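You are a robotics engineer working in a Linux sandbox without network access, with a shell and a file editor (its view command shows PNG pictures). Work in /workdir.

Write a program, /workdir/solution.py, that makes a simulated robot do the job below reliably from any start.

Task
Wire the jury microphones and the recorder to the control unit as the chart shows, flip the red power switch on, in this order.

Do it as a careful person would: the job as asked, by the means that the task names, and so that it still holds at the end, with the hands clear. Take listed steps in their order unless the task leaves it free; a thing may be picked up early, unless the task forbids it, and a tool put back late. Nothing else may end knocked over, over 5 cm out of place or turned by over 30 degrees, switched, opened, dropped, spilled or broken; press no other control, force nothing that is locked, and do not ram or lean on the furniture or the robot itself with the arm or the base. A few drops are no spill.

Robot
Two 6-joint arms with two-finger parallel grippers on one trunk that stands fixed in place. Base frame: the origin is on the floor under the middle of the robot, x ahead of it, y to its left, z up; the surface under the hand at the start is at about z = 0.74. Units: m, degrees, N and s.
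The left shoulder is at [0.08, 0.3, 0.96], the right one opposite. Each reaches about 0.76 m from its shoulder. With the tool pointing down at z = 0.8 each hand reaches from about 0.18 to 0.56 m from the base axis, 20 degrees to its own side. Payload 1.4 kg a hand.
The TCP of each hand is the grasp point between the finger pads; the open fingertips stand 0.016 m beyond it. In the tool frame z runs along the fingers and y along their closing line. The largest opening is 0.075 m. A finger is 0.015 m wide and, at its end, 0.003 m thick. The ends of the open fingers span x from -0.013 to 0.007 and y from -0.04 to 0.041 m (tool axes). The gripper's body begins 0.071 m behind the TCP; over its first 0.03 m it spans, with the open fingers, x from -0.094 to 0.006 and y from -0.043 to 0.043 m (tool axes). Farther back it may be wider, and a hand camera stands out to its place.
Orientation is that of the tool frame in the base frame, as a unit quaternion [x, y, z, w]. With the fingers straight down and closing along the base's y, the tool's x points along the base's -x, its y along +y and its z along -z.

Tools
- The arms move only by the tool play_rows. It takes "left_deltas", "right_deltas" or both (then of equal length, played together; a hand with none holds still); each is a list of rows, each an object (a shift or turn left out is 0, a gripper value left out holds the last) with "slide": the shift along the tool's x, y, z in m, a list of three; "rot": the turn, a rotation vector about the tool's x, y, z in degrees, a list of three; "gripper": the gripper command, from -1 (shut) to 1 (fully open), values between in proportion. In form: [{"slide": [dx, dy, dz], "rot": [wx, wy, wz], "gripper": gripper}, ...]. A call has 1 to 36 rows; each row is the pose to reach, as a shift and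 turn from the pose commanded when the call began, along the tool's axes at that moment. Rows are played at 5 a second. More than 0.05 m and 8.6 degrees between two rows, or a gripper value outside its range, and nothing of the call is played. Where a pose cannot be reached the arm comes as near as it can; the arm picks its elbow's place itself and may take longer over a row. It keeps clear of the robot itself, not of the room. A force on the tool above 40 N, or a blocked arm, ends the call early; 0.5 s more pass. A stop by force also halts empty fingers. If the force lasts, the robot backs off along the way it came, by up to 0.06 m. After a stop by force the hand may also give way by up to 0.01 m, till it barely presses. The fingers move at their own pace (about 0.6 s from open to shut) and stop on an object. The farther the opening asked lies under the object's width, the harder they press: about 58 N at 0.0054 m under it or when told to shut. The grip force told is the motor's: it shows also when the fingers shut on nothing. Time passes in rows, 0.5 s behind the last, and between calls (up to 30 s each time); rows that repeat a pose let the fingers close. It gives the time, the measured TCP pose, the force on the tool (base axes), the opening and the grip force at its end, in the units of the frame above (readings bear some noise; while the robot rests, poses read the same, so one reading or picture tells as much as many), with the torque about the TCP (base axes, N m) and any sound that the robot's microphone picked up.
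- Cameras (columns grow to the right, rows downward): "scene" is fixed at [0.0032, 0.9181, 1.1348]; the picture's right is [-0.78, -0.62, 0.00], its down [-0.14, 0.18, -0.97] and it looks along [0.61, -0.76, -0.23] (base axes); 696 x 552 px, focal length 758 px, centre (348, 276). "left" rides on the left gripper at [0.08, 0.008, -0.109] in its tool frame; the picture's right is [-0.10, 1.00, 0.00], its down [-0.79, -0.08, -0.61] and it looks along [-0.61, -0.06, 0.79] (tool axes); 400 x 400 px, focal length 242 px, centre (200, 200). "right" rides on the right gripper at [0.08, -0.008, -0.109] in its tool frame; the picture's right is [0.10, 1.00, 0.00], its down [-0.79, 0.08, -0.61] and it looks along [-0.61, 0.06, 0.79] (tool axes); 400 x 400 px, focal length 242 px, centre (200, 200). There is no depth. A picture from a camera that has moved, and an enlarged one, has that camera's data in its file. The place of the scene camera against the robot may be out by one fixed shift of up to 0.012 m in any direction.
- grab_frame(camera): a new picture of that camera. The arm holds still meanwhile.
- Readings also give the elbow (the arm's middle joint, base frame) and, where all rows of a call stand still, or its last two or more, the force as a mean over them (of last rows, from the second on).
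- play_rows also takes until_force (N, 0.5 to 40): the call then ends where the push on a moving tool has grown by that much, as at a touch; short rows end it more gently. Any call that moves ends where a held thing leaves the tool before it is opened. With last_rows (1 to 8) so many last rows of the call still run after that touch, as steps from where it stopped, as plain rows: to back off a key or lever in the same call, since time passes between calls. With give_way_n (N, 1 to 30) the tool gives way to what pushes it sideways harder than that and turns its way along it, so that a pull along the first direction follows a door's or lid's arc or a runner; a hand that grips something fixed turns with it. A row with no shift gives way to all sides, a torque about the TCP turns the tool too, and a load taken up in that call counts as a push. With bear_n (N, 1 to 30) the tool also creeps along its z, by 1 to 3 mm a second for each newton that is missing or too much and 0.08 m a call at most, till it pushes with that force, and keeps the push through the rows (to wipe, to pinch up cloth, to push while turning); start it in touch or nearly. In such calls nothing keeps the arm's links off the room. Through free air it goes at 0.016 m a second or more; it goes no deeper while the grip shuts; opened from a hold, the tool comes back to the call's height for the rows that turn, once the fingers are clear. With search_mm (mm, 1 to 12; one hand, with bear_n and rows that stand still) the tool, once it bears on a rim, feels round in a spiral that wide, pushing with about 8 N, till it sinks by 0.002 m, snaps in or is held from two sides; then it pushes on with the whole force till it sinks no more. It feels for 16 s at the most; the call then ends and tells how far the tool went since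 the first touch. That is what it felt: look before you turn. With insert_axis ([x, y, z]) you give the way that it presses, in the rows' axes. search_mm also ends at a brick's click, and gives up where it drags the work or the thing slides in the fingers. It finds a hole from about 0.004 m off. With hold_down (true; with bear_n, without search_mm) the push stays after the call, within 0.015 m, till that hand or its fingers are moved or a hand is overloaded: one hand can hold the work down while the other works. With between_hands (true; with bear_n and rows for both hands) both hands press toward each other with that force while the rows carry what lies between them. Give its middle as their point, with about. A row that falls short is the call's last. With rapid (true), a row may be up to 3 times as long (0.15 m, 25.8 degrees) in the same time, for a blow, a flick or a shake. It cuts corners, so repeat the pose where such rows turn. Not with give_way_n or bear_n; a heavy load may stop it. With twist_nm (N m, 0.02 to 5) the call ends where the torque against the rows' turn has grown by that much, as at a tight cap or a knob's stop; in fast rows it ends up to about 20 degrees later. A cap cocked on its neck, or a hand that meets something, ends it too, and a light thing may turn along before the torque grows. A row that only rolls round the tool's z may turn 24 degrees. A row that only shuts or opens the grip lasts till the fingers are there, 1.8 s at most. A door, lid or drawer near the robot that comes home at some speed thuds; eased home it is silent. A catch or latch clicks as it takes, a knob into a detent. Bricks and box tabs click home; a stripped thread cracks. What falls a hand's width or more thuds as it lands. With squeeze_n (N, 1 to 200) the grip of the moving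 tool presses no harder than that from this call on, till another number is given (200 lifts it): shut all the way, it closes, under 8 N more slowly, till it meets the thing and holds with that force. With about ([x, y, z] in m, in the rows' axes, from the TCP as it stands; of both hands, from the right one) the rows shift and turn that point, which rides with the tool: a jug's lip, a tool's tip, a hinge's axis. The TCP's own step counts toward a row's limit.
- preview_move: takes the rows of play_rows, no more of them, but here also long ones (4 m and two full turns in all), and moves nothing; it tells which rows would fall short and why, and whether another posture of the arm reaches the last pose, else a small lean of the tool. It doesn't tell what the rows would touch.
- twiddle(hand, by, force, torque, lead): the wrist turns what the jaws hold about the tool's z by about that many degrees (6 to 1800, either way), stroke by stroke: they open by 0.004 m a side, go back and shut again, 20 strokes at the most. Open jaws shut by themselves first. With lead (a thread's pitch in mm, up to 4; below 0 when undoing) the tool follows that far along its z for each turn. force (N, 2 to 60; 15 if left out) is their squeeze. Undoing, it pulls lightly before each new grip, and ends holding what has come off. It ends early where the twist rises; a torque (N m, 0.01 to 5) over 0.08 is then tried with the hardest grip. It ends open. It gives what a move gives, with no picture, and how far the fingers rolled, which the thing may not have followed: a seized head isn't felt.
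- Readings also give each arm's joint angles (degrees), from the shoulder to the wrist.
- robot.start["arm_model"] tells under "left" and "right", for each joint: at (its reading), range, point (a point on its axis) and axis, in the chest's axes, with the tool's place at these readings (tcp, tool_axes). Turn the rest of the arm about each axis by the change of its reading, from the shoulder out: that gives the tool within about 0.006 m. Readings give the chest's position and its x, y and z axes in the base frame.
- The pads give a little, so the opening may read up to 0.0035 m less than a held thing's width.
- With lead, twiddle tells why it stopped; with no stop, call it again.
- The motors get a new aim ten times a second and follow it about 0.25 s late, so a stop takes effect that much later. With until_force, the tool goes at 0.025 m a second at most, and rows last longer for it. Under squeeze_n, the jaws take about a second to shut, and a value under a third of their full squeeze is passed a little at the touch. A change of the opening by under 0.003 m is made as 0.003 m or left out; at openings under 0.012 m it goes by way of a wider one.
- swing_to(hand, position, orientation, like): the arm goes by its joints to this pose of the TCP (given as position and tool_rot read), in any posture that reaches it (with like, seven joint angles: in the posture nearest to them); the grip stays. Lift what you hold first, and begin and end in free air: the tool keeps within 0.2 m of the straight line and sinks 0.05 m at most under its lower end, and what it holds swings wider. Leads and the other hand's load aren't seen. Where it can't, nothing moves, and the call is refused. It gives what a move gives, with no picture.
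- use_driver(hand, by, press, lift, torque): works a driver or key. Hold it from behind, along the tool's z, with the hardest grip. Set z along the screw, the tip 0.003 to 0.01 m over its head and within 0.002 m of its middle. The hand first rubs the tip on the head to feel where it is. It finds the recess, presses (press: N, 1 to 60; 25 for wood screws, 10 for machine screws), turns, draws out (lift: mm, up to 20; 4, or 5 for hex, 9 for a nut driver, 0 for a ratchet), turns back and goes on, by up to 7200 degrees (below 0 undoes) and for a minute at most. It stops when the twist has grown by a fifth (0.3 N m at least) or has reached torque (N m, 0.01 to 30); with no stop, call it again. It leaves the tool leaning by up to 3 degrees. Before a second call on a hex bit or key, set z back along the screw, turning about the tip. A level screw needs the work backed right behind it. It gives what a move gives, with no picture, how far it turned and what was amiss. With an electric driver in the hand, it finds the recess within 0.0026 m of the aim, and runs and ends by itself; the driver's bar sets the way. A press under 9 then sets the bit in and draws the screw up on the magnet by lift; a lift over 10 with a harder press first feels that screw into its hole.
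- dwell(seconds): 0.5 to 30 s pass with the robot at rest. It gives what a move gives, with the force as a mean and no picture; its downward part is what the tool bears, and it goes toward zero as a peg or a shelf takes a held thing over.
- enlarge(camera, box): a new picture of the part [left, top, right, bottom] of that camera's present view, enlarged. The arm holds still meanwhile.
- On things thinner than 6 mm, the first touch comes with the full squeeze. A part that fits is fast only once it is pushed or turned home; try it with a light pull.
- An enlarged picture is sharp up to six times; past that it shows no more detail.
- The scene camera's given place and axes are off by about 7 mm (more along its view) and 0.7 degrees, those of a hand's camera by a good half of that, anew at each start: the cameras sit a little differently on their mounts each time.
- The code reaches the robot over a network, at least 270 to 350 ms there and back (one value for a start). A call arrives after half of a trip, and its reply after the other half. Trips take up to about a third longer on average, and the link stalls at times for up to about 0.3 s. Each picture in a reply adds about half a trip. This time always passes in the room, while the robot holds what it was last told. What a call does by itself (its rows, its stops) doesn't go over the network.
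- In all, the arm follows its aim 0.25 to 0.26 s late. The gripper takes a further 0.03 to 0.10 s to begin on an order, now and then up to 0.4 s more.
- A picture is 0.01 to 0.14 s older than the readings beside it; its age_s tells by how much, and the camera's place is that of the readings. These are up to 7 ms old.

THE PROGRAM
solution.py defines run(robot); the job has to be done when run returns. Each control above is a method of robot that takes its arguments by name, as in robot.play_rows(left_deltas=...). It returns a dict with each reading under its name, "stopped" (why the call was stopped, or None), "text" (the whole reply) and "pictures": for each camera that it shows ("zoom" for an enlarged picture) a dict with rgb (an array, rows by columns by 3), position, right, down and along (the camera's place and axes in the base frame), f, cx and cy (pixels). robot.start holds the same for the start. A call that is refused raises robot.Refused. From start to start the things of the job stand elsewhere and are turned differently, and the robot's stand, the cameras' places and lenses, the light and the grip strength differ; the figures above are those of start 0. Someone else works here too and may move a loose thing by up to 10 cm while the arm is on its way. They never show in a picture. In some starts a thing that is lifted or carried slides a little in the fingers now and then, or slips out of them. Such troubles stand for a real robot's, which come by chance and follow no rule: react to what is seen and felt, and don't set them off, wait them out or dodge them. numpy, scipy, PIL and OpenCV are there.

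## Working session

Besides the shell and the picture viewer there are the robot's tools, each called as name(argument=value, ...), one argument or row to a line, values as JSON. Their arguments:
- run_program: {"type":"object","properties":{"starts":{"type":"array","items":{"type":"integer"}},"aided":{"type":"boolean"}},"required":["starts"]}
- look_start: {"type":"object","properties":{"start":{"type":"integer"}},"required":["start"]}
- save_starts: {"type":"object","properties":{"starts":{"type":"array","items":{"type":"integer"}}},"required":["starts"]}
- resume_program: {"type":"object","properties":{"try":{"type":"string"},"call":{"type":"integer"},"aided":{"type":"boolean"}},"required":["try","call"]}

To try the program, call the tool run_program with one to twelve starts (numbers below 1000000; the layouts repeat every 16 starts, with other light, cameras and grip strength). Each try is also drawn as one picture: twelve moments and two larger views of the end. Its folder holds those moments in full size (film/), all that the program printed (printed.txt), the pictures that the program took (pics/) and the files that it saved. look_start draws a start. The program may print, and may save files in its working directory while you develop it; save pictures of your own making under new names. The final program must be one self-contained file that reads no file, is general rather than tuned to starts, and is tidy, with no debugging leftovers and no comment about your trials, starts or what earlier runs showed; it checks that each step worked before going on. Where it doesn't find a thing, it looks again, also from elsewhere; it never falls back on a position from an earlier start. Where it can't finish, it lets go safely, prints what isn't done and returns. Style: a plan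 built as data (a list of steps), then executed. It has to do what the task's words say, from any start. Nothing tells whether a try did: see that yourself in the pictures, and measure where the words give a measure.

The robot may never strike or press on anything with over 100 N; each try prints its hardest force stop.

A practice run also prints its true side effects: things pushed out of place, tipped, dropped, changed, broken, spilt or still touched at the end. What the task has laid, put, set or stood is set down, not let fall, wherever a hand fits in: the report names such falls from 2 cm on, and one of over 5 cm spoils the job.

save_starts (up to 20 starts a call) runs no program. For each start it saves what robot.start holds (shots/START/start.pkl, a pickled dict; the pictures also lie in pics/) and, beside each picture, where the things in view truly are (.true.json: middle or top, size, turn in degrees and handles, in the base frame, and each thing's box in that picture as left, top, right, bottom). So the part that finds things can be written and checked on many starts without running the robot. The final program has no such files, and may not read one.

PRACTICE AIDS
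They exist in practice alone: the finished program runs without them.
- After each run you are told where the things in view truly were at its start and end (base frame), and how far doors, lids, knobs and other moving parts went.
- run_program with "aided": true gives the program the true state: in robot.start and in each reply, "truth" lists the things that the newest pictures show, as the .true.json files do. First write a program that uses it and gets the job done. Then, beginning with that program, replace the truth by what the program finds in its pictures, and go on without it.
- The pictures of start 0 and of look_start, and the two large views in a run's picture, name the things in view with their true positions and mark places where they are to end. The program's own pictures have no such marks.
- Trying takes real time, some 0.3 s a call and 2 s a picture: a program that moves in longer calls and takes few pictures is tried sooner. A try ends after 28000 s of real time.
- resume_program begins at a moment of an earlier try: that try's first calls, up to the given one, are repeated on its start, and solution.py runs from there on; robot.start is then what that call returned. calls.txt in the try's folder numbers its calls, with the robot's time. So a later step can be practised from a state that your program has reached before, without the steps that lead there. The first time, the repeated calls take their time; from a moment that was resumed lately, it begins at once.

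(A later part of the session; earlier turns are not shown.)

View /workdir/dev/t.png

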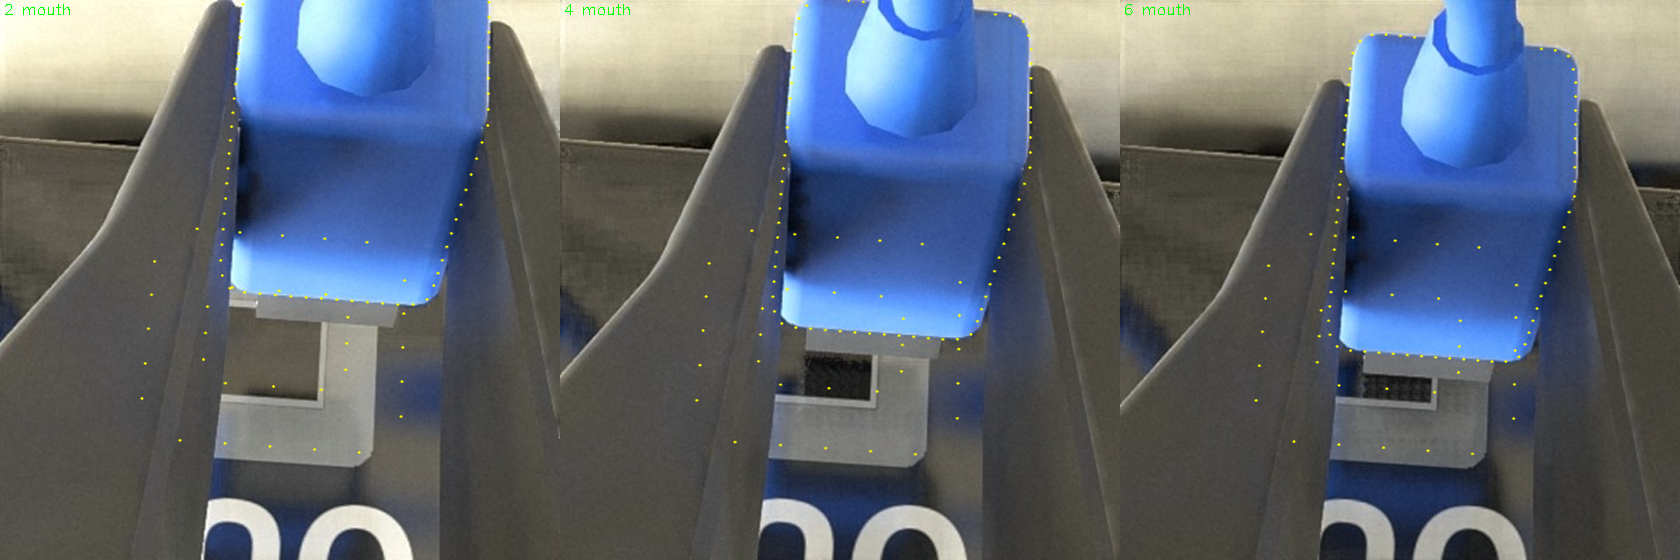

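```bash
cd /workdir; wc -l src/*; cat src/p1_geometry.py src/p2_pictures.py src/p3_arm.py
```

```text
  146 src/p1_geometry.py
  198 src/p2_pictures.py
  178 src/p3_arm.py
  298 src/p4_boxes.py
  205 src/p5_plugs.py
  159 src/p6_grasps.py
  435 src/p7_job.py
   35 src/p8_plan.py
 1654 total
"""Wire the jury microphones and the recorder to the control unit, then switch it on.

The hand cameras do all the measuring. The printed socket plates serve as
targets for finding the boxes and for calibrating the arms; each plug is
measured on the table and again in the fingers, and is lined up with its socket
in one and the same picture before it is pushed home.
"""
import functools
import itertools
import re
from dataclasses import dataclass

import cv2
import numpy as np
from scipy import ndimage
from scipy.spatial.transform import Rotation

MM = 0.001
TABLE = 0.74
UP = np.array([0.0, 0.0, 1.0])


class Trouble(Exception):
    """Something didn't work out; it may be tried again."""


# ------------------------------------------------------------------ geometry

def turn(vector):
    """The rotation matrix of a rotation vector in radians."""
    return cv2.Rodrigues(np.asarray(vector, float))[0]


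def turn_vector(matrix):
    return Rotation.from_matrix(matrix).as_rotvec()


def unit(vectors):
    return vectors / np.maximum(np.linalg.norm(vectors, axis=-1, keepdims=True), 1e-12)


def wrap(angle):
    return (angle + np.pi) % (2 * np.pi) - np.pi


@dataclass
class Pose:
    R: np.ndarray
    p: np.ndarray

    def __matmul__(self, other):
        return Pose(self.R @ other.R, self.R @ other.p + self.p)

    def inverse(self):
        return Pose(self.R.T, -self.R.T @ self.p)

    def apply(self, points):
        return np.asarray(points) @ self.R.T + self.p

    def shifted(self, shift):
        """Moved along the outer frame's axes."""
        return Pose(self.R, self.p + shift)

    def advanced(self, x=0.0, y=0.0, z=0.0):
        """Moved along its own axes."""
        return Pose(self.R, self.apply([x, y, z]))

    def nudged(self, twist):
        """Shifted by twist[:3] and turned on the spot by twist[3:]."""
        return Pose(turn(twist[3:]) @ self.R, self.p + twist[:3])

    def toward(self, other, share):
        step = turn_vector(other.R @ self.R.T)
        return self.nudged(share * np.r_[other.p - self.p, step])

    @property
    def yaw(self):
        return np.arctan2(self.R[1, 0], self.R[0, 0])


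def level_pose(x, y, z, yaw):
    return Pose(turn(UP * yaw), np.array([x, y, z], float))


def screw(axis, point, angle):
    R = turn(axis * angle)
    return Pose(R, point - R @ point)


def hand_pose(x, y, z, tilt, yaw=0.0, lean=0.0):
    """Fingers down, tilted forward, headed by yaw and leant sideways (degrees)."""
    return Pose(Rotation.from_euler("yxz", [180 - tilt, lean, yaw], degrees=True).as_matrix(), np.array([x, y, z]))


def hand_numbers(pose):
    """The arguments of hand_pose that give this pose."""
    pitch, lean, yaw = Rotation.from_matrix(pose.R * [-1, 1, -1]).as_euler("yxz", degrees=True)
    return np.r_[pose.p, -pitch, yaw, lean]


def raised(pose, height):
    return pose.shifted(UP * max(0.0, height - pose.p[2]))


def tukey(residuals, limit):
    return np.clip(1 - (residuals / limit) ** 2, 0, None) ** 2


# ---------------------------------------------------------------- the things

SOCKET_HEIGHT = 26 * MM
BOX_HEIGHT = 58 * MM
BOX_DEPTH = 120 * MM
PLATE = np.array([24.15, 21.6]) * MM
SLOT = np.array([13.4, 9.8]) * MM
RING = 8.15 * MM
LABEL_BAND = (14.8 * MM, 27.2 * MM)
LABEL_WIDTH = {"IN": 14.8 * MM, "OUT": 32 * MM, "REC": 29.1 * MM, "MICS": 36.9 * MM}


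@dataclass(frozen=True, eq=False)
class BoxKind:
    """A box's front: its width, its shade and its sockets as label: (offset to the left, plug colour)."""
    width: float
    dark: bool
    least_score: float
    sockets: dict


MICROPHONE = BoxKind(125 * MM, True, 0.72, {"IN": (32 * MM, "blue"), "OUT": (-32 * MM, "blue")})
BOXES = {
    "recorder": BoxKind(110 * MM, False, 0.7, {"IN": (0.0, "red")}),
    "control": BoxKind(180 * MM, False, 0.56, {"REC": (50 * MM, "red"), "MICS": (-50 * MM, "blue")}),
    "microphone 1": MICROPHONE,
    "microphone 2": MICROPHONE,
    "microphone 3": MICROPHONE,
}

CABLE = 400 * MM

OPEN = 75 * MM
TRAVEL_HEIGHT = TABLE + 0.11
FINGERTIP = np.array([7.0, 0.0, 16.0]) * MM
FINGER_PROFILE = np.array([
    # tool z, forward reach (tool -x), thickness
    [16, 8, 2], [-8, 24, 6], [-20, 33, 10], [-36, 58, 19], [-50, 92, 27], [-71, 94, 32]]) * MM


# ------------------------------------------------------------------ pictures

class Picture:
    """A hand camera's picture. Its pose is the best estimate of where the camera truly was."""

    def __init__(self, shot, arm):
        self.rgb = shot["rgb"].astype(np.float32)
        self.f = shot["f"]
        self.centre = np.array([shot["cx"], shot["cy"]]) - 0.5
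        self.arm = arm
        self.gap = arm.gap
        self.joints = arm.joints.copy()
        self.read_tool = camera_pose(shot) @ arm.given_mount.inverse()
        self.pose = arm.corrected(self.read_tool, self.joints) @ arm.mount
        self._channels = {}

    def widen(self, right_half):
        """Join the neighbouring enlargement on, matching its exposure."""
        seam = np.median((self.rgb[:, -2:].mean(1) + 1) / (right_half["rgb"][:, :2].mean(1) + 1), axis=0)
        self.rgb = np.hstack([self.rgb, right_half["rgb"] * seam.astype(np.float32)])

    @property
    def tool(self):
        return self.pose @ self.arm.mount.inverse()

    def channel(self, name):
        if name not in self._channels:
            r, g, b = cv2.split(self.rgb)
            if name == "free":
                image = self._free_of_hand()
            elif name == "grey":
                image = (r + g + b) / 3
            elif name == "light":
                image = self.rgb.max(2)
            elif name == "blue":
                image = b - r
            elif name == "red":
                image = r - g
            elif name == "is blue":
                image = (b - r > 0.28 * b + 8) & (b > 50)
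            elif name == "is red":
                image = (r - np.maximum(g, b) > 0.38 * r + 8) & (r > 45)
            else:
                leads = self.channel("is blue") * (b > 85) + self.channel("is red") * (r > 60)
                leads = cv2.dilate(leads, np.ones((5, 5)))
                image = self.channel("free") * (leads == 0)
            self._channels[name] = image.astype(np.float32)
        return self._channels[name]

    def _free_of_hand(self):
        mask = np.ones(self.rgb.shape[:2], np.uint8)
        to_camera = self.arm.mount.inverse()
        for part in hand_parts(self.gap, margin=0.6 * MM):
            pixels = self._pixels(to_camera.apply(part))
            cv2.fillConvexPoly(mask, cv2.convexHull(np.round(pixels).astype(np.int32)), 0)
        return mask

    def _pixels(self, local):
        return self.f * local[..., :2] / np.maximum(local[..., 2:], 5 * MM) + self.centre

    def project(self, points):
        return self._pixels((np.asarray(points) - self.pose.p) @ self.pose.R)

    def scale(self, points):
        """Pixels per metre at these points."""
        return self.f / np.maximum((np.asarray(points) - self.pose.p) @ self.pose.R[:, 2], 5 * MM)

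    def read(self, name, pixels):
        """A channel's values at these pixels; zero outside the picture."""
        pixels = np.asarray(pixels, np.float32)
        grid = pixels.reshape(len(pixels), -1, 2)
        values = cv2.remap(self.channel(name), grid, None, cv2.INTER_LINEAR)
        return values.reshape(pixels.shape[:-1])

    def sample(self, name, points):
        return self.read(name, self.project(points))

    def on_plane(self, pixels, height):
        rays = np.concatenate([(pixels - self.centre) / self.f, np.ones(pixels.shape[:-1] + (1,))], -1) @ self.pose.R.T
        return self.pose.p + rays * (height - self.pose.p[2]) / np.minimum(rays[..., 2:], -1e-3)

    def slopes(self, points, normals):
        """How far each point's image moves along its pixel normal as the point moves in the room."""
        local = (points - self.pose.p) @ self.pose.R
        along = -(normals * local[:, :2]).sum(1, keepdims=True) / local[:, 2:]
        return (np.hstack([normals, along]) * self.f / local[:, 2:]) @ self.pose.R.T

    def find_edges(self, name, pixels, normals, reach, sign, length=2.0, mask="free"):
        """Offsets along the normals to the nearest clear edge, and each edge's strength.

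        sign is +1 where the channel rises along the normal, -1 where it falls, 0 for a thin light line.
        """
        steps = np.arange(-np.ceil(reach + 2), np.ceil(reach + 2) + 0.1, 0.5)
        tangents = normals[:, ::-1] * [1, -1] * np.reshape(length, (-1, 1))
        grid = (pixels[:, None, None] + steps[:, None, None] * normals[:, None, None]
                + np.linspace(-1, 1, 5)[:, None] * tangents[:, None, None])
        profile = self.read(name, grid).mean(2)
        usable = ndimage.minimum_filter1d(self.read(mask, grid).min(2), 7, axis=1) > 0.99
        sign = np.broadcast_to(sign, len(pixels))[:, None]
        rise = 2 * ndimage.gaussian_filter1d(profile, 2.0, axis=1, order=1, mode="nearest")
        line = -6 * ndimage.gaussian_filter1d(profile, 2.4, axis=1, order=2, mode="nearest")
        response = np.where(sign == 0, line, rise * sign)
        left, middle, right = response[:, :-2], response[:, 1:-1], response[:, 2:]
        steps = steps[1:-1]
        peak = (middle >= left) & (middle > right) & usable[:, 1:-1] & (np.abs(steps) <= reach)
        merit = np.where(peak, middle * (1 - 0.5 * (steps / reach) ** 2), 0)
        rows, best = np.arange(len(pixels)), merit.argmax(1)
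        left, middle, right = left[rows, best], middle[rows, best], right[rows, best]
        offset = steps[best] + 0.25 * np.clip((right - left) / np.maximum(2 * middle - left - right, 1e-6), -1, 1)
        return offset, np.where(merit[rows, best] > 0, middle, 0)

    def edge_normals(self, points, tangents, outwards):
        """Where edge points appear, and the pixel normals that point to their outer side."""
        pixels = self.project(points)
        normals = unit(self.project(points + MM * tangents) - pixels)[:, ::-1] * [1, -1]
        side = ((self.project(points + MM * outwards) - pixels) * normals).sum(1, keepdims=True)
        return pixels, normals * np.where(side < 0, -1, 1)


def camera_pose(shot):
    axes = np.column_stack([shot["right"], shot["down"], shot["along"]])
    return Pose(Rotation.from_matrix(axes).as_matrix(), np.array(shot["position"], float))


def hand_parts(gap, margin=0.0):
    """The fingers and the gripper's body as convex clouds of points in the tool frame."""
    parts = []
    for side in (-1, 1):
        rings = [[(x, side * (gap / 2 + y), z + margin) for x in (FINGERTIP[0] + margin, -reach)
                  for y in (-margin, thickness + margin)] for z, reach, thickness in FINGER_PROFILE]
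        parts += [np.array(low + high) for low, high in zip(rings, rings[1:])]
    parts.append(np.array(list(itertools.product((0.008, -0.094), (-0.05, 0.05), (-0.052, -0.1)))))
    return parts


def masked_match(image, mask, template, least=0.45):
    """Normalised correlation of a template over an image, counting only unmasked pixels."""
    def total(a, b):
        return cv2.matchTemplate(a, b, cv2.TM_CCORR)

    image = (image - image[mask > 0].mean() if mask.any() else image) * mask
    template = template - template.mean()
    ones = np.ones_like(template)
    count = np.maximum(total(mask, ones), 1)
    image_sum, template_sum = total(image, ones), total(mask, template)
    covariance = total(image, template) - image_sum * template_sum / count
    spread = (np.maximum(total(image * image, ones) - image_sum ** 2 / count, 4 * count)
              * np.maximum(total(mask, template * template) - template_sum ** 2 / count, 1e-3 * count))
    return np.where(count >= least * template.size, covariance / np.sqrt(spread), 0)


def fit_fingers(picture):
    """Where the camera sits on its hand, from the outlines of the open fingertips; None if they aren't clear."""
    picture.pose = picture.arm.given_mount
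    points, tangents, outwards, sides = [], [], [], []
    for side in (-1, 1):
        inner = FINGERTIP + [0, side * picture.gap / 2, 0]
        back = (inner + [0, side * 1.9 * MM, 0], np.array([0, side * 0.175, -1]), side, 4, 22)
        end = (inner, np.array([-1, 0, 0]), -side, 2.5, 10)
        for start, along, facing, near, far in (back, end):
            for distance in np.linspace(near, far, 10):
                points.append(start + along * distance * MM)
                tangents.append(along)
                outwards.append([0, facing, 0])
                sides.append(side)
    points, tangents, outwards, sides = map(np.array, (points, tangents, outwards, sides))

    pixels, normals = picture.edge_normals(points, tangents, outwards)
    shifts = np.stack(np.meshgrid(np.arange(-70, 71.0), np.arange(-80, 81.0)), -1).reshape(-1, 1, 2)
    found = np.zeros_like(pixels)
    for side in (-1, 1):
        mine = sides == side
        outside, inside = (picture.read("light", pixels[mine] + shifts + way * 2 * normals[mine]) for way in (1, -1))
        contrast = np.clip((outside - inside) / (outside + inside + 20), -0.1, 0.3) * (np.minimum(outside, inside) > 0)
        found[mine] = pixels[mine] + shifts[contrast.mean(1).argmax()]
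    for _ in range(5):
        slopes = np.vstack([picture.slopes(points, np.tile(axis, (len(points), 1))) for axis in np.eye(2)])
        misfit = (picture.project(points) - found).T.ravel()
        picture.pose = picture.pose.shifted(np.linalg.lstsq(slopes, misfit, rcond=None)[0])

    picture._channels["free"] = np.ones(picture.rgb.shape[:2], np.float32)
    for reach in (6, 4, 3, 2, 2):
        pixels, normals = picture.edge_normals(points, tangents, outwards)
        offset, strength = picture.find_edges("light", pixels, normals, reach, 1)
        weight = (strength > 5) * tukey(offset, reach + 0.5)
        slopes = picture.slopes(points, normals)
        slopes = np.hstack([-slopes, np.cross(slopes, points - FINGERTIP)])
        stiffness = np.diag([1e3] * 3 + [0.3 / np.radians(0.4) ** 2] * 3)
        off_given = np.r_[0, 0, 0, turn_vector(picture.pose.R @ picture.arm.given_mount.R.T)]
        step = np.linalg.solve(slopes.T @ (weight[:, None] * slopes) + stiffness,
                               slopes.T @ (weight * offset) - stiffness @ off_given)
        about_tip = Pose(turn(step[3:]), FINGERTIP - turn(step[3:]) @ FINGERTIP + step[:3])
        picture.pose = about_tip @ picture.pose
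    agreed = ((strength > 5) & (np.abs(offset) < 1)).reshape(4, -1).mean(1)
    plausible = np.linalg.norm(picture.pose.p - picture.arm.given_mount.p) < 22 * MM
    return picture.pose if agreed.min() >= 0.5 and plausible else None


# ---------------------------------------------------------------------- arms

class Arm:
    """One arm: its kinematics, its calibration and its moves, all in true poses."""

    ERROR_SPREAD = np.r_[np.radians([0.7] * 3 + [2.2] * 3 + [0.4] * 3), [3 * MM, 1.5 * MM, 1.5 * MM]]
    STIFFNESS = np.array([300, 300, 300, 12, 12, 12])  # N m per radian, shoulder to wrist

    def __init__(self, robot, side):
        self.robot, self.side = robot, side
        self.sign = 1 if side == "left" else -1
        model = robot.start["arm_model"][side]
        self.moving = [j for j, axis in enumerate(model["axis"]) if np.linalg.norm(axis) > 0.5]
        chest = Pose(np.array(robot.start["chest axes"]).T, np.array(robot.start["chest position"]))
        self.home = np.radians(model["at"])[self.moving]
        self.limits = np.radians(model["range"])[self.moving]
        self.axes = unit(np.array(model["axis"])[self.moving] @ chest.R.T)
        self.points = chest.apply(np.array(model["point"])[self.moving])
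        self.clicked = False
        self.take_readings(robot.start)
        self.home_tool = self.read_tool
        self.command = self.read_tool
        self.given_mount = self.read_tool.inverse() @ camera_pose(robot.start["pictures"][side])
        self.mount = self.given_mount
        self.focal = robot.start["pictures"][side]["f"]
        self.errors = np.zeros(len(self.ERROR_SPREAD))

    def take_readings(self, reply):
        self.read_tool = Pose(Rotation.from_quat(reply[self.side + "_tool_rot"]).as_matrix(),
                              np.array(reply[self.side + "_position"]))
        self.joints = np.radians(reply[self.side + "_joint angles"])[self.moving]
        self.gap = reply[self.side + "_finger_gap"]
        self.listen(reply)

    def listen(self, reply):
        self.clicked |= bool(re.search(r"^heard.*(snap|click)", reply["text"], re.MULTILINE))

    def chain(self, joints):
        """The joints' axes, points on them, and the tool's pose at these angles."""
        moved = Pose(np.eye(3), np.zeros(3))
        axes, points = [], []
        for axis, point, angle in zip(self.axes, self.points, joints - self.home):
            axes.append(moved.R @ axis)
            points.append(moved.apply(point))
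            moved = moved @ screw(axis, point, angle)
        return np.array(axes), np.array(points), moved @ self.home_tool

    def solve(self, tool, seed=None):
        """Joint angles for a tool pose, and how far (radians) they stay inside their limits; below 0 if out of reach."""
        joints = (self.home if seed is None else seed).copy()
        for _ in range(40):
            axes, points, now = self.chain(joints)
            miss = np.r_[tool.p - now.p, 0.2 * turn_vector(tool.R @ now.R.T)]
            if np.linalg.norm(miss) < 0.05 * MM:
                return joints, min((joints - self.limits[:, 0]).min(), (self.limits[:, 1] - joints).min())
            slopes = np.hstack([np.cross(axes, now.p - points), 0.2 * axes]).T
            step = np.linalg.solve(slopes.T @ slopes + 1e-5 * np.eye(6), slopes.T @ miss)
            step *= min(1, 0.5 / np.abs(step).max())
            joints = np.clip(joints + step, self.limits[:, 0] - 0.1, self.limits[:, 1] + 0.1)
        return joints, -1.0

    def error_axes(self, read_tool, joints):
        """The axes about which the true hand is turned from the read one: the joints, and the mount at the fingertips."""
        axes, points, _ = self.chain(joints)
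        return np.vstack([axes, read_tool.R.T]), np.vstack([points, [read_tool.apply(FINGERTIP)] * 3])

    def corrected(self, read_tool, joints):
        pose = read_tool
        for axis, point, angle in list(zip(*self.error_axes(read_tool, joints), self.errors))[::-1]:
            pose = screw(axis, point, angle) @ pose
        return pose.shifted(self.errors[9:])

    def error_slopes(self, read_tool, joints, point):
        """How a frame at this point of the hand shifts and turns with each of the arm's errors."""
        axes, points = self.error_axes(read_tool, joints)
        return np.hstack([np.hstack([np.cross(axes, point - points), axes]).T, np.eye(6, 3)])

    @property
    def tool(self):
        return self.corrected(self.read_tool, self.joints)

    def as_read(self, tool):
        """What the readings will say when the tool is truly at this pose."""
        joints, _ = self.solve(tool, self.joints)
        joints = joints - self.errors[:6]
        read = tool
        for _ in range(2):
            read = read @ self.corrected(read, joints).inverse() @ tool
        return read

    def reaches(self, tool):
        seed = self.home.copy()
        seed[-1] = np.radians(np.clip(hand_numbers(tool)[4], -100, 100))
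        return self.solve(tool, seed + self.errors[:6])[1] > np.radians(3) + np.abs(self.errors[3:6]).max()

    def play(self, commands, gap=None, **options):
        """Play commanded poses as rows, with the fingers at this opening. Gives whether all of them ran."""
        for first in range(0, len(commands), 24):
            rows = []
            for pose in commands[first:first + 24]:
                step = self.command.inverse() @ pose
                rows.append({"slide": step.p.tolist(), "rot": np.degrees(turn_vector(step.R)).tolist()})
                if gap is not None:
                    rows[-1]["gripper"] = float(np.clip(2 * gap / OPEN - 1, -1, 1))
            reply = self.robot.play_rows(**{self.side + "_deltas": rows}, **options)
            self.take_readings(reply)
            if reply["stopped"] or "out of reach" in reply["text"]:
                self.command = self.read_tool
                return False
            self.command = pose
        return True

    def steer(self, *commands, stride=30 * MM, gap=None, **options):
        """Take the command through these poses in straight lines, a stride to a row, and rest at the last."""
        rows, last = [], hand_numbers(self.command)
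        for numbers in map(hand_numbers, commands):
            way = numbers - last
            count = int(max(np.linalg.norm(way[:3]) / stride, np.abs(way[3:]).sum() / 8)) + 1
            rows += [hand_pose(*(last + way * (k + 1) / count)) for k in range(count)]
            last = numbers
        return self.play(rows + rows[-1:], gap, **options)

    def move(self, *tools, **options):
        """Go through these true poses."""
        if not self.steer(*map(self.as_read, tools), **options):
            raise Trouble(f"the {self.side} arm was stopped on its way")

    def travel(self, tool, gap=None):
        """Go to a pose by a way that passes over the boxes."""
        self.command = self.read_tool
        self.move(raised(self.tool, TRAVEL_HEIGHT), raised(tool, TRAVEL_HEIGHT), tool, gap=gap)

    def approach(self, tool, stride=8 * MM):
        """Go to a pose nearby, making up for half of what the soft joints have left the hand off its command."""
        slack = self.command.toward(self.read_tool, 0.5).inverse() @ self.command
        if not self.steer(self.as_read(tool) @ slack, stride=stride):
            raise Trouble(f"the {self.side} arm was stopped on its way")

    @property
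    def slack(self):
        """Where the command lies in the tool's frame."""
        return self.read_tool.inverse() @ self.command

    def deflections(self, point, force):
        """How far each joint gives when the hand pushes with this force at a point."""
        axes, points, _ = self.chain(self.joints)
        return np.cross(axes, point - points) @ force / self.STIFFNESS

    def yielding(self, point, force):
        """How far the command has to lie beyond the tool, in the tool's frame, to push with this force at a point."""
        return self.chain(self.joints)[2].inverse() @ self.chain(self.joints + self.deflections(point, force))[2]

    def strongest(self, point, direction):
        """The most force that the wrist can exert this way without being taken for blocked."""
        return np.radians(17) / np.abs(self.deflections(point, direction)).max()

    def set_fingers(self, gap):
        self.play([self.command] * 4, gap)

    def zoom(self, box):
        reply = self.robot.enlarge(camera=self.side, box=[int(edge) for edge in box])
        self.listen(reply)
        return reply["pictures"]["zoom"]

    def wide_picture(self):
        """The half of the camera's view that the fingers leave free, enlarged twice."""
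        picture = Picture(self.zoom([0, 0, 200, 200]), self)
        picture.widen(self.zoom([200, 0, 400, 200]))
        return picture

    def close_picture(self, point, width):
        """An enlargement of a field this wide around where this point should be."""
        local = (self.tool @ self.mount).inverse().apply(point)
        size = int(np.clip(self.focal * width / local[2], 68, 240))
        corner = np.clip(self.focal * local[:2] / local[2] + 200 - size / 2, 0, 400 - size).astype(int)
        return Picture(self.zoom([*corner, *(corner + size)]), self)
```

```bash
cd /workdir; cat src/p4_boxes.py
```

```text
# ------------------------------------------------- boxes and arm calibration

WINDOW = np.array([17, -17, 29, -16]) * MM  # left, right, top and bottom of a socket with its label


@functools.lru_cache(maxsize=None)
def socket_template(dark, label, colour, pitch):
    """How a socket and its label look, filtered as the pictures are."""
    fine = 0.2 * MM
    left, _, top, _ = WINDOW
    rows, columns = window_grid(WINDOW, pitch).shape[:2]
    face, plate, hole, ink, line = (70, 125, 65, 190, 170) if dark else (135, 82, 62, 55, 140)
    image = np.full((round(rows * pitch / fine), round(columns * pitch / fine)), face, np.uint8)

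    def pixel(offset, height):
        return round((left - offset) / fine), round((top - height) / fine)

    cv2.rectangle(image, pixel(*PLATE / 2), pixel(*-PLATE / 2), plate, -1)
    for shade, thickness in ((hole, -1), (line, 3)):
        if colour == "blue":
            cv2.rectangle(image, pixel(*SLOT / 2), pixel(*-SLOT / 2), shade, thickness)
        else:
            cv2.circle(image, pixel(0, 0), round(RING / 2 / fine), shade, thickness)
    x0, y0 = pixel(LABEL_WIDTH[label] / 2, LABEL_BAND[1])
    x1, y1 = pixel(-LABEL_WIDTH[label] / 2, LABEL_BAND[0])
    image[lettering(label, (x0, y0, x1, y1), image.shape)] = ink
    image = cv2.resize(image.astype(np.float32), (columns, rows), interpolation=cv2.INTER_AREA)
    return band_pass(image, np.ones_like(image), pitch)


def lettering(text, frame, shape):
    """A mask of this shape with the text stretched to fill a frame."""
    letters = np.zeros((120, 400), np.uint8)
    cv2.putText(letters, text, (20, 90), cv2.FONT_HERSHEY_SIMPLEX, 2.6, 255, 10)
    x, y, w, h = cv2.boundingRect(letters)
    sx, sy = (frame[2] - frame[0]) / w, (frame[3] - frame[1]) / h
    place = np.array([[sx, 0, frame[0] - x * sx], [0, sy, frame[1] - y * sy]])
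    return cv2.warpAffine(letters, place, shape[::-1]) > 127


def window_grid(bounds, pitch):
    """The points of a window on a box's front, in a socket's frame, one for each pixel."""
    left, right, top, bottom = bounds
    columns, rows = np.round(np.array([left - right, top - bottom]) / pitch + 1e-6).astype(int)
    offsets, heights = np.meshgrid(left - (np.arange(columns) + 0.5) * pitch, top - (np.arange(rows) + 0.5) * pitch)
    return np.stack([np.zeros_like(offsets), offsets, heights], -1)


def band_pass(image, mask, pitch):
    def blur(sigma):
        return cv2.GaussianBlur(image * mask, (0, 0), sigma) / (cv2.GaussianBlur(mask, (0, 0), sigma) + 1e-3)
    return blur(0.9 * MM / pitch) - blur(6 * MM / pitch)


def match_socket(picture, kind, label, socket, margins, pitch, least):
    """Look for a socket in its front's plane around this pose. Gives (score, point) of the matches, best first."""
    across, upward = np.round(np.array(margins) / pitch).astype(int)
    grid = window_grid(WINDOW + np.array([across, -across, upward, -upward]) * pitch, pitch)
    pixels = picture.project(socket.apply(grid))
    usable = (picture.read("bare", pixels) > 0.99).astype(np.float32)
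    scores = masked_match(band_pass(picture.read("grey", pixels), usable, pitch), usable,
                          socket_template(kind.dark, label, kind.sockets[label][1], pitch))
    rows, columns = np.nonzero((scores > least) & (scores == ndimage.maximum_filter(scores, 9)))
    points = socket.apply(np.stack([0 * rows, across - columns, upward - rows], -1) * pitch)
    return sorted(zip(scores[rows, columns], points), key=lambda match: -match[0])


def sight_sockets(picture, kind, label):
    """All sockets of this look in a picture, best first. No place is assumed."""
    found = []
    for x, yaw, y in itertools.product(np.arange(0.42, 0.63, 0.025), np.radians([-14, 0, 14]),
                                       picture.pose.p[1] + np.arange(-0.3, 0.31, 0.12)):
        found += match_socket(picture, kind, label, level_pose(x, y, TABLE + SOCKET_HEIGHT, yaw),
                              (0.062, 0.05), 1.2 * MM, 0.55)
    distinct = []
    for score, point in sorted(found, key=lambda match: -match[0]):
        if all(np.linalg.norm(picture.project(point) - picture.project(other)) > 12 * MM * picture.scale(point)
               for _, other in distinct):
            distinct.append((score, point))
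    return distinct


def sight_boxes(picture, kind):
    """All boxes of this kind in a picture, best first, as (score, {label: where its socket is seen})."""
    sockets = [sight_sockets(picture, kind, label) for label in kind.sockets]
    offsets = [offset for offset, _ in kind.sockets.values()]
    boxes = []
    for matches in itertools.product(*sockets):
        scores, points = zip(*matches)
        x = np.mean(points, axis=0)[0]
        rays = np.array(points) - picture.pose.p
        points = picture.pose.p + rays * (x - picture.pose.p[0]) / rays[:, :1]
        spacing = offsets[0] - offsets[-1]
        if np.linalg.norm(points[0] - points[-1] - [0, spacing, 0]) <= 0.25 * spacing:
            boxes.append((np.mean(scores), dict(zip(kind.sockets, points))))
    return sorted(boxes, key=lambda box: -box[0])


def socket_edges(kind, label):
    """Points on a socket's printed edges in the box's frame, with outward normals and the kind of each edge."""
    offset, colour = kind.sockets[label]
    places, normals, signs = [], [], []
    outlines = [(PLATE, 3.8 * MM, 5, -1 if kind.dark else 1)]
    if colour == "blue":
        outlines.append((SLOT, 2.2 * MM, 3, 0))
    else:
        for angle in np.arange(12) * np.pi / 6:
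            normals.append([np.cos(angle), np.sin(angle)])
            places.append(np.array(normals[-1]) * RING / 2)
            signs.append(0)
    for size, corner, count, sign in outlines:
        for normal in np.array([[1, 0], [-1, 0], [0, 1], [0, -1]]):
            for share in np.linspace(-1, 1, count):
                places.append(normal * size / 2 + share * normal[::-1] * (size / 2 - corner))
                normals.append(normal)
                signs.append(sign)
    points = np.insert(np.array(places) + [offset, SOCKET_HEIGHT], 0, 0, axis=1)
    return points, np.insert(np.array(normals, float), 0, 0, axis=1), np.array(signs)


class Room:
    """The boxes' places and both arms' errors, estimated together by an iterated Kalman filter."""

    VIEW_SPREAD = np.r_[[0.8 * MM] * 3, np.radians([0.25] * 3)]
    BOX_SPREAD = np.array([0.05, 0.05, 0.3, 0.8 * MM, 0.01])  # x, y, yaw, and the lift and roll from a cable beneath

    def __init__(self, arms):
        self.arms = arms
        size = len(Arm.ERROR_SPREAD)
        self.index = {side: np.arange(size) + k * size for k, side in enumerate(arms)}
        self.index.update({name: np.arange(5) + len(arms) * size + 5 * k for k, name in enumerate(BOXES)})
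        spread = np.concatenate([Arm.ERROR_SPREAD] * len(arms) + [self.BOX_SPREAD] * len(BOXES))
        self.state, self.covariance = np.zeros(len(spread)), np.diag(spread ** 2)
        self.known = set()
        self.plugged = {}

    def box(self, name, state=None):
        """A box's frame: under the middle of its front, x into the box, y to the left."""
        x, y, yaw, lift, roll = (self.state if state is None else state)[self.index[name]]
        return level_pose(x, y, TABLE + lift, yaw) @ Pose(turn([roll, 0, 0]), np.zeros(3))

    def socket(self, name, label, state=None):
        return self.box(name, state).advanced(0, BOXES[name].sockets[label][0], SOCKET_HEIGHT)

    def free_sockets(self, name):
        return [label for label in BOXES[name].sockets if (name, label) not in self.plugged]

    def in_open(self, points):
        """Whether these points of the table lie in front of the row of boxes."""
        clear = points[..., 0] < max(self.box(name).p[0] for name in self.known) + 0.04
        for name in self.known:
            local = self.box(name).inverse().apply(points)
            clear &= (local[..., 0] < -3 * MM) | (np.abs(local[..., 1]) > BOXES[name].width / 2 + 15 * MM)
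        return clear

    def clearance(self, points):
        """The least distance of these points from the boxes and the plugs in them; below 0 if one is inside."""
        blocks = [(self.box(name).advanced(x=BOX_DEPTH / 2), [BOX_DEPTH, BOXES[name].width, 2 * BOX_HEIGHT])
                  for name in self.known]
        blocks += [(self.socket(*socket).advanced(x=-kind.tail / 2), [kind.tail, kind.width, kind.height])
                   for socket, kind in self.plugged.items()]
        least = np.inf
        for middle, size in blocks:
            beyond = np.abs(middle.inverse().apply(points)) - np.array(size) / 2
            least = min(least, (np.linalg.norm(beyond.clip(0), axis=1) + beyond.max(1).clip(None, 0)).min())
        return least

    def loosen(self, name, shift, angle):
        """Allow for a box having moved."""
        self.covariance[self.index[name], self.index[name]] += np.square([shift, shift, angle, 0.3 * MM, 0.003])

    def follow(self, name, label, plug):
        """Take a box to have gone along with the plug that was pushed into it."""
        front = level_pose(*plug.p, plug.yaw).advanced(y=-BOXES[name].sockets[label][0])
        self.state[self.index[name][:3]] = *front.p[:2], plug.yaw
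        self.loosen(name, 3 * MM, 0.04)

    def find_again(self, picture, name):
        """Look for a box that has been moved, by a free socket that no other box accounts for."""
        kind = BOXES[name]
        others = [self.socket(other, label).p for other in self.known - {name} for label in BOXES[other].sockets]
        for label in self.free_sockets(name):
            for score, point in sight_sockets(picture, kind, label)[:3]:
                point = picture.on_plane(picture.project(point), TABLE + SOCKET_HEIGHT)
                shift = point - self.socket(name, label).p
                if (score > kind.least_score and np.linalg.norm(shift) < 0.13
                        and np.linalg.norm(others - point, axis=1).min() > 25 * MM):
                    before = self.state.copy(), self.covariance.copy()
                    self.state[self.index[name][:2]] += shift[:2]
                    self.loosen(name, 20 * MM, 0.2)
                    if any(seen == name for seen, _ in self.observe([picture], reach=12 * MM)):
                        return True
                    self.state, self.covariance = before
        return False

    def _place_camera(self, picture, state, view):
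        picture.arm.errors = state[self.index[picture.arm.side]]
        picture.pose = (picture.arm.corrected(picture.read_tool, picture.joints) @ picture.arm.mount).nudged(view)

    def _solve(self, pictures, marks, state):
        """Fit the state and this view's own error to marks (picture, box, points, normals, pixels, sigma)."""
        size = len(self.state)
        information = np.zeros((size + 6, size + 6))
        information[:size, :size] = np.linalg.inv(self.covariance)
        information[size:, size:] = np.diag(self.VIEW_SPREAD ** -2)
        prior = np.r_[self.state, np.zeros(6)]
        for limit in (None, None, 12, 6, 4, 4):
            total, pull = information.copy(), information @ (prior - state)
            for picture in pictures:
                self._place_camera(picture, state, state[size:])
            misfits = []
            for picture, name, points, normals, pixels, sigma in marks:
                box = self.box(name, state)
                points = box.apply(points)
                misfit = ((pixels - picture.project(points)) * normals).sum(1) / sigma
                slopes = picture.slopes(points, normals) / sigma
                by_view = np.hstack([-slopes, np.cross(slopes, points - picture.pose.p)])
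                rows = np.zeros((len(points), size + 6))
                rows[:, size:] = by_view
                rows[:, self.index[picture.arm.side]] = by_view @ picture.arm.error_slopes(
                    picture.read_tool, picture.joints, picture.pose.p)
                by_turn = np.cross(points - box.p, slopes)
                rows[:, self.index[name]] = np.c_[slopes[:, :2], by_turn[:, 2], slopes[:, 2], by_turn @ box.R[:, 0]]
                weight = 1 / (1 + np.abs(misfit) / 3) if limit is None else tukey(misfit, limit)
                total += rows.T @ (weight[:, None] * rows)
                pull += rows.T @ (weight * misfit)
                misfits.append(misfit)
            state = state + np.linalg.solve(total, pull)
        for picture in pictures:
            self._place_camera(picture, state, state[size:])
        surprise = (state - prior) @ information @ (state - prior)
        return state, np.linalg.inv(total)[:size, :size], misfits, surprise

    @staticmethod
    def _point_mark(picture, name, label, seen, sigma):
        point = np.array([0, BOXES[name].sockets[label][0], SOCKET_HEIGHT])
        return (picture, name, np.array([point] * 2), np.eye(2), np.array([picture.project(seen)] * 2),
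                sigma * picture.scale(seen))

    def introduce(self, picture, sightings):
        """Start from rough sightings {name: {label: point}} of boxes, then measure them."""
        marks = []
        for name, sockets in sightings.items():
            if name not in self.known:
                index = self.index[name]
                self.state[index] = [*np.mean(list(sockets.values()), axis=0)[:2], 0, 0, 0]
                self.covariance[index, :] = self.covariance[:, index] = 0
                self.covariance[index, index] = self.BOX_SPREAD ** 2
            marks += [self._point_mark(picture, name, label, point, 1.2 * MM) for label, point in sockets.items()]
        state = self._solve([picture], marks, np.r_[self.state, np.zeros(6)])[0]
        seen = self.observe([picture], sightings, state=state)
        self.known.update(name for name, _ in seen)
        return seen

    def observe(self, pictures, names=None, reach=10 * MM, state=None):
        """Measure the sockets that these pictures, all from one pose, show. Gives the sockets that were seen."""
        size = len(self.state)
        state = np.r_[self.state, np.zeros(6)] if state is None else state
        sockets, marks = [], []
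        for picture, name in itertools.product(pictures, sorted(self.known if names is None else names)):
            self._place_camera(picture, state, state[size:])
            for label in self.free_sockets(name):
                socket = self.socket(name, label, state)
                pixel, facing = picture.project(socket.p), unit(socket.p - picture.pose.p) @ socket.R[:, 0]
                if facing < 0.45 or (pixel < 0).any() or (pixel > picture.rgb.shape[1::-1]).any():
                    continue
                for _, point in match_socket(picture, BOXES[name], label, socket, (reach, reach), 0.5 * MM, 0.55)[:1]:
                    sockets.append((picture, name, label))
                    marks.append(self._point_mark(picture, name, label, point, 0.6 * MM))
        for search in (1.6 * MM, 1.0 * MM, 0.7 * MM):
            if not sockets:
                break
            state = self._solve(pictures, marks, state)[0]
            marks = [self._edge_marks(*socket, state, search) for socket in sockets]
        seen = set()
        if sockets:
            state, covariance, misfits, surprise = self._solve(pictures, marks, state)
            seen = {socket[1:] for socket, misfit in zip(sockets, misfits) if (np.abs(misfit) < 2.5).sum() >= 12}
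            if seen and surprise < 80:
                self.state, self.covariance = state[:size], covariance
                return seen
        for picture in pictures:
            self._place_camera(picture, self.state, np.zeros(6))
        return set()

    def _edge_marks(self, picture, name, label, state, search):
        box = self.box(name, state)
        local, outwards, signs = socket_edges(BOXES[name], label)
        points, outwards = box.apply(local), outwards @ box.R.T
        pixels, normals = picture.edge_normals(points, np.cross(outwards, box.R[:, 0]), outwards)
        scale = picture.scale(points.mean(0))
        offset, strength = picture.find_edges("grey", pixels, normals, max(1.5, search * scale), signs,
                                              length=np.where(signs == 0, 0.8, 1.6) * MM * scale, mask="bare")
        good = (strength > 1.5) & ((signs != 0) | (scale > 2.5 / MM))
        pixels = pixels + offset[:, None] * normals
        return picture, name, local[good], normals[good], pixels[good], 0.25 + 0.04 * MM * scale
```

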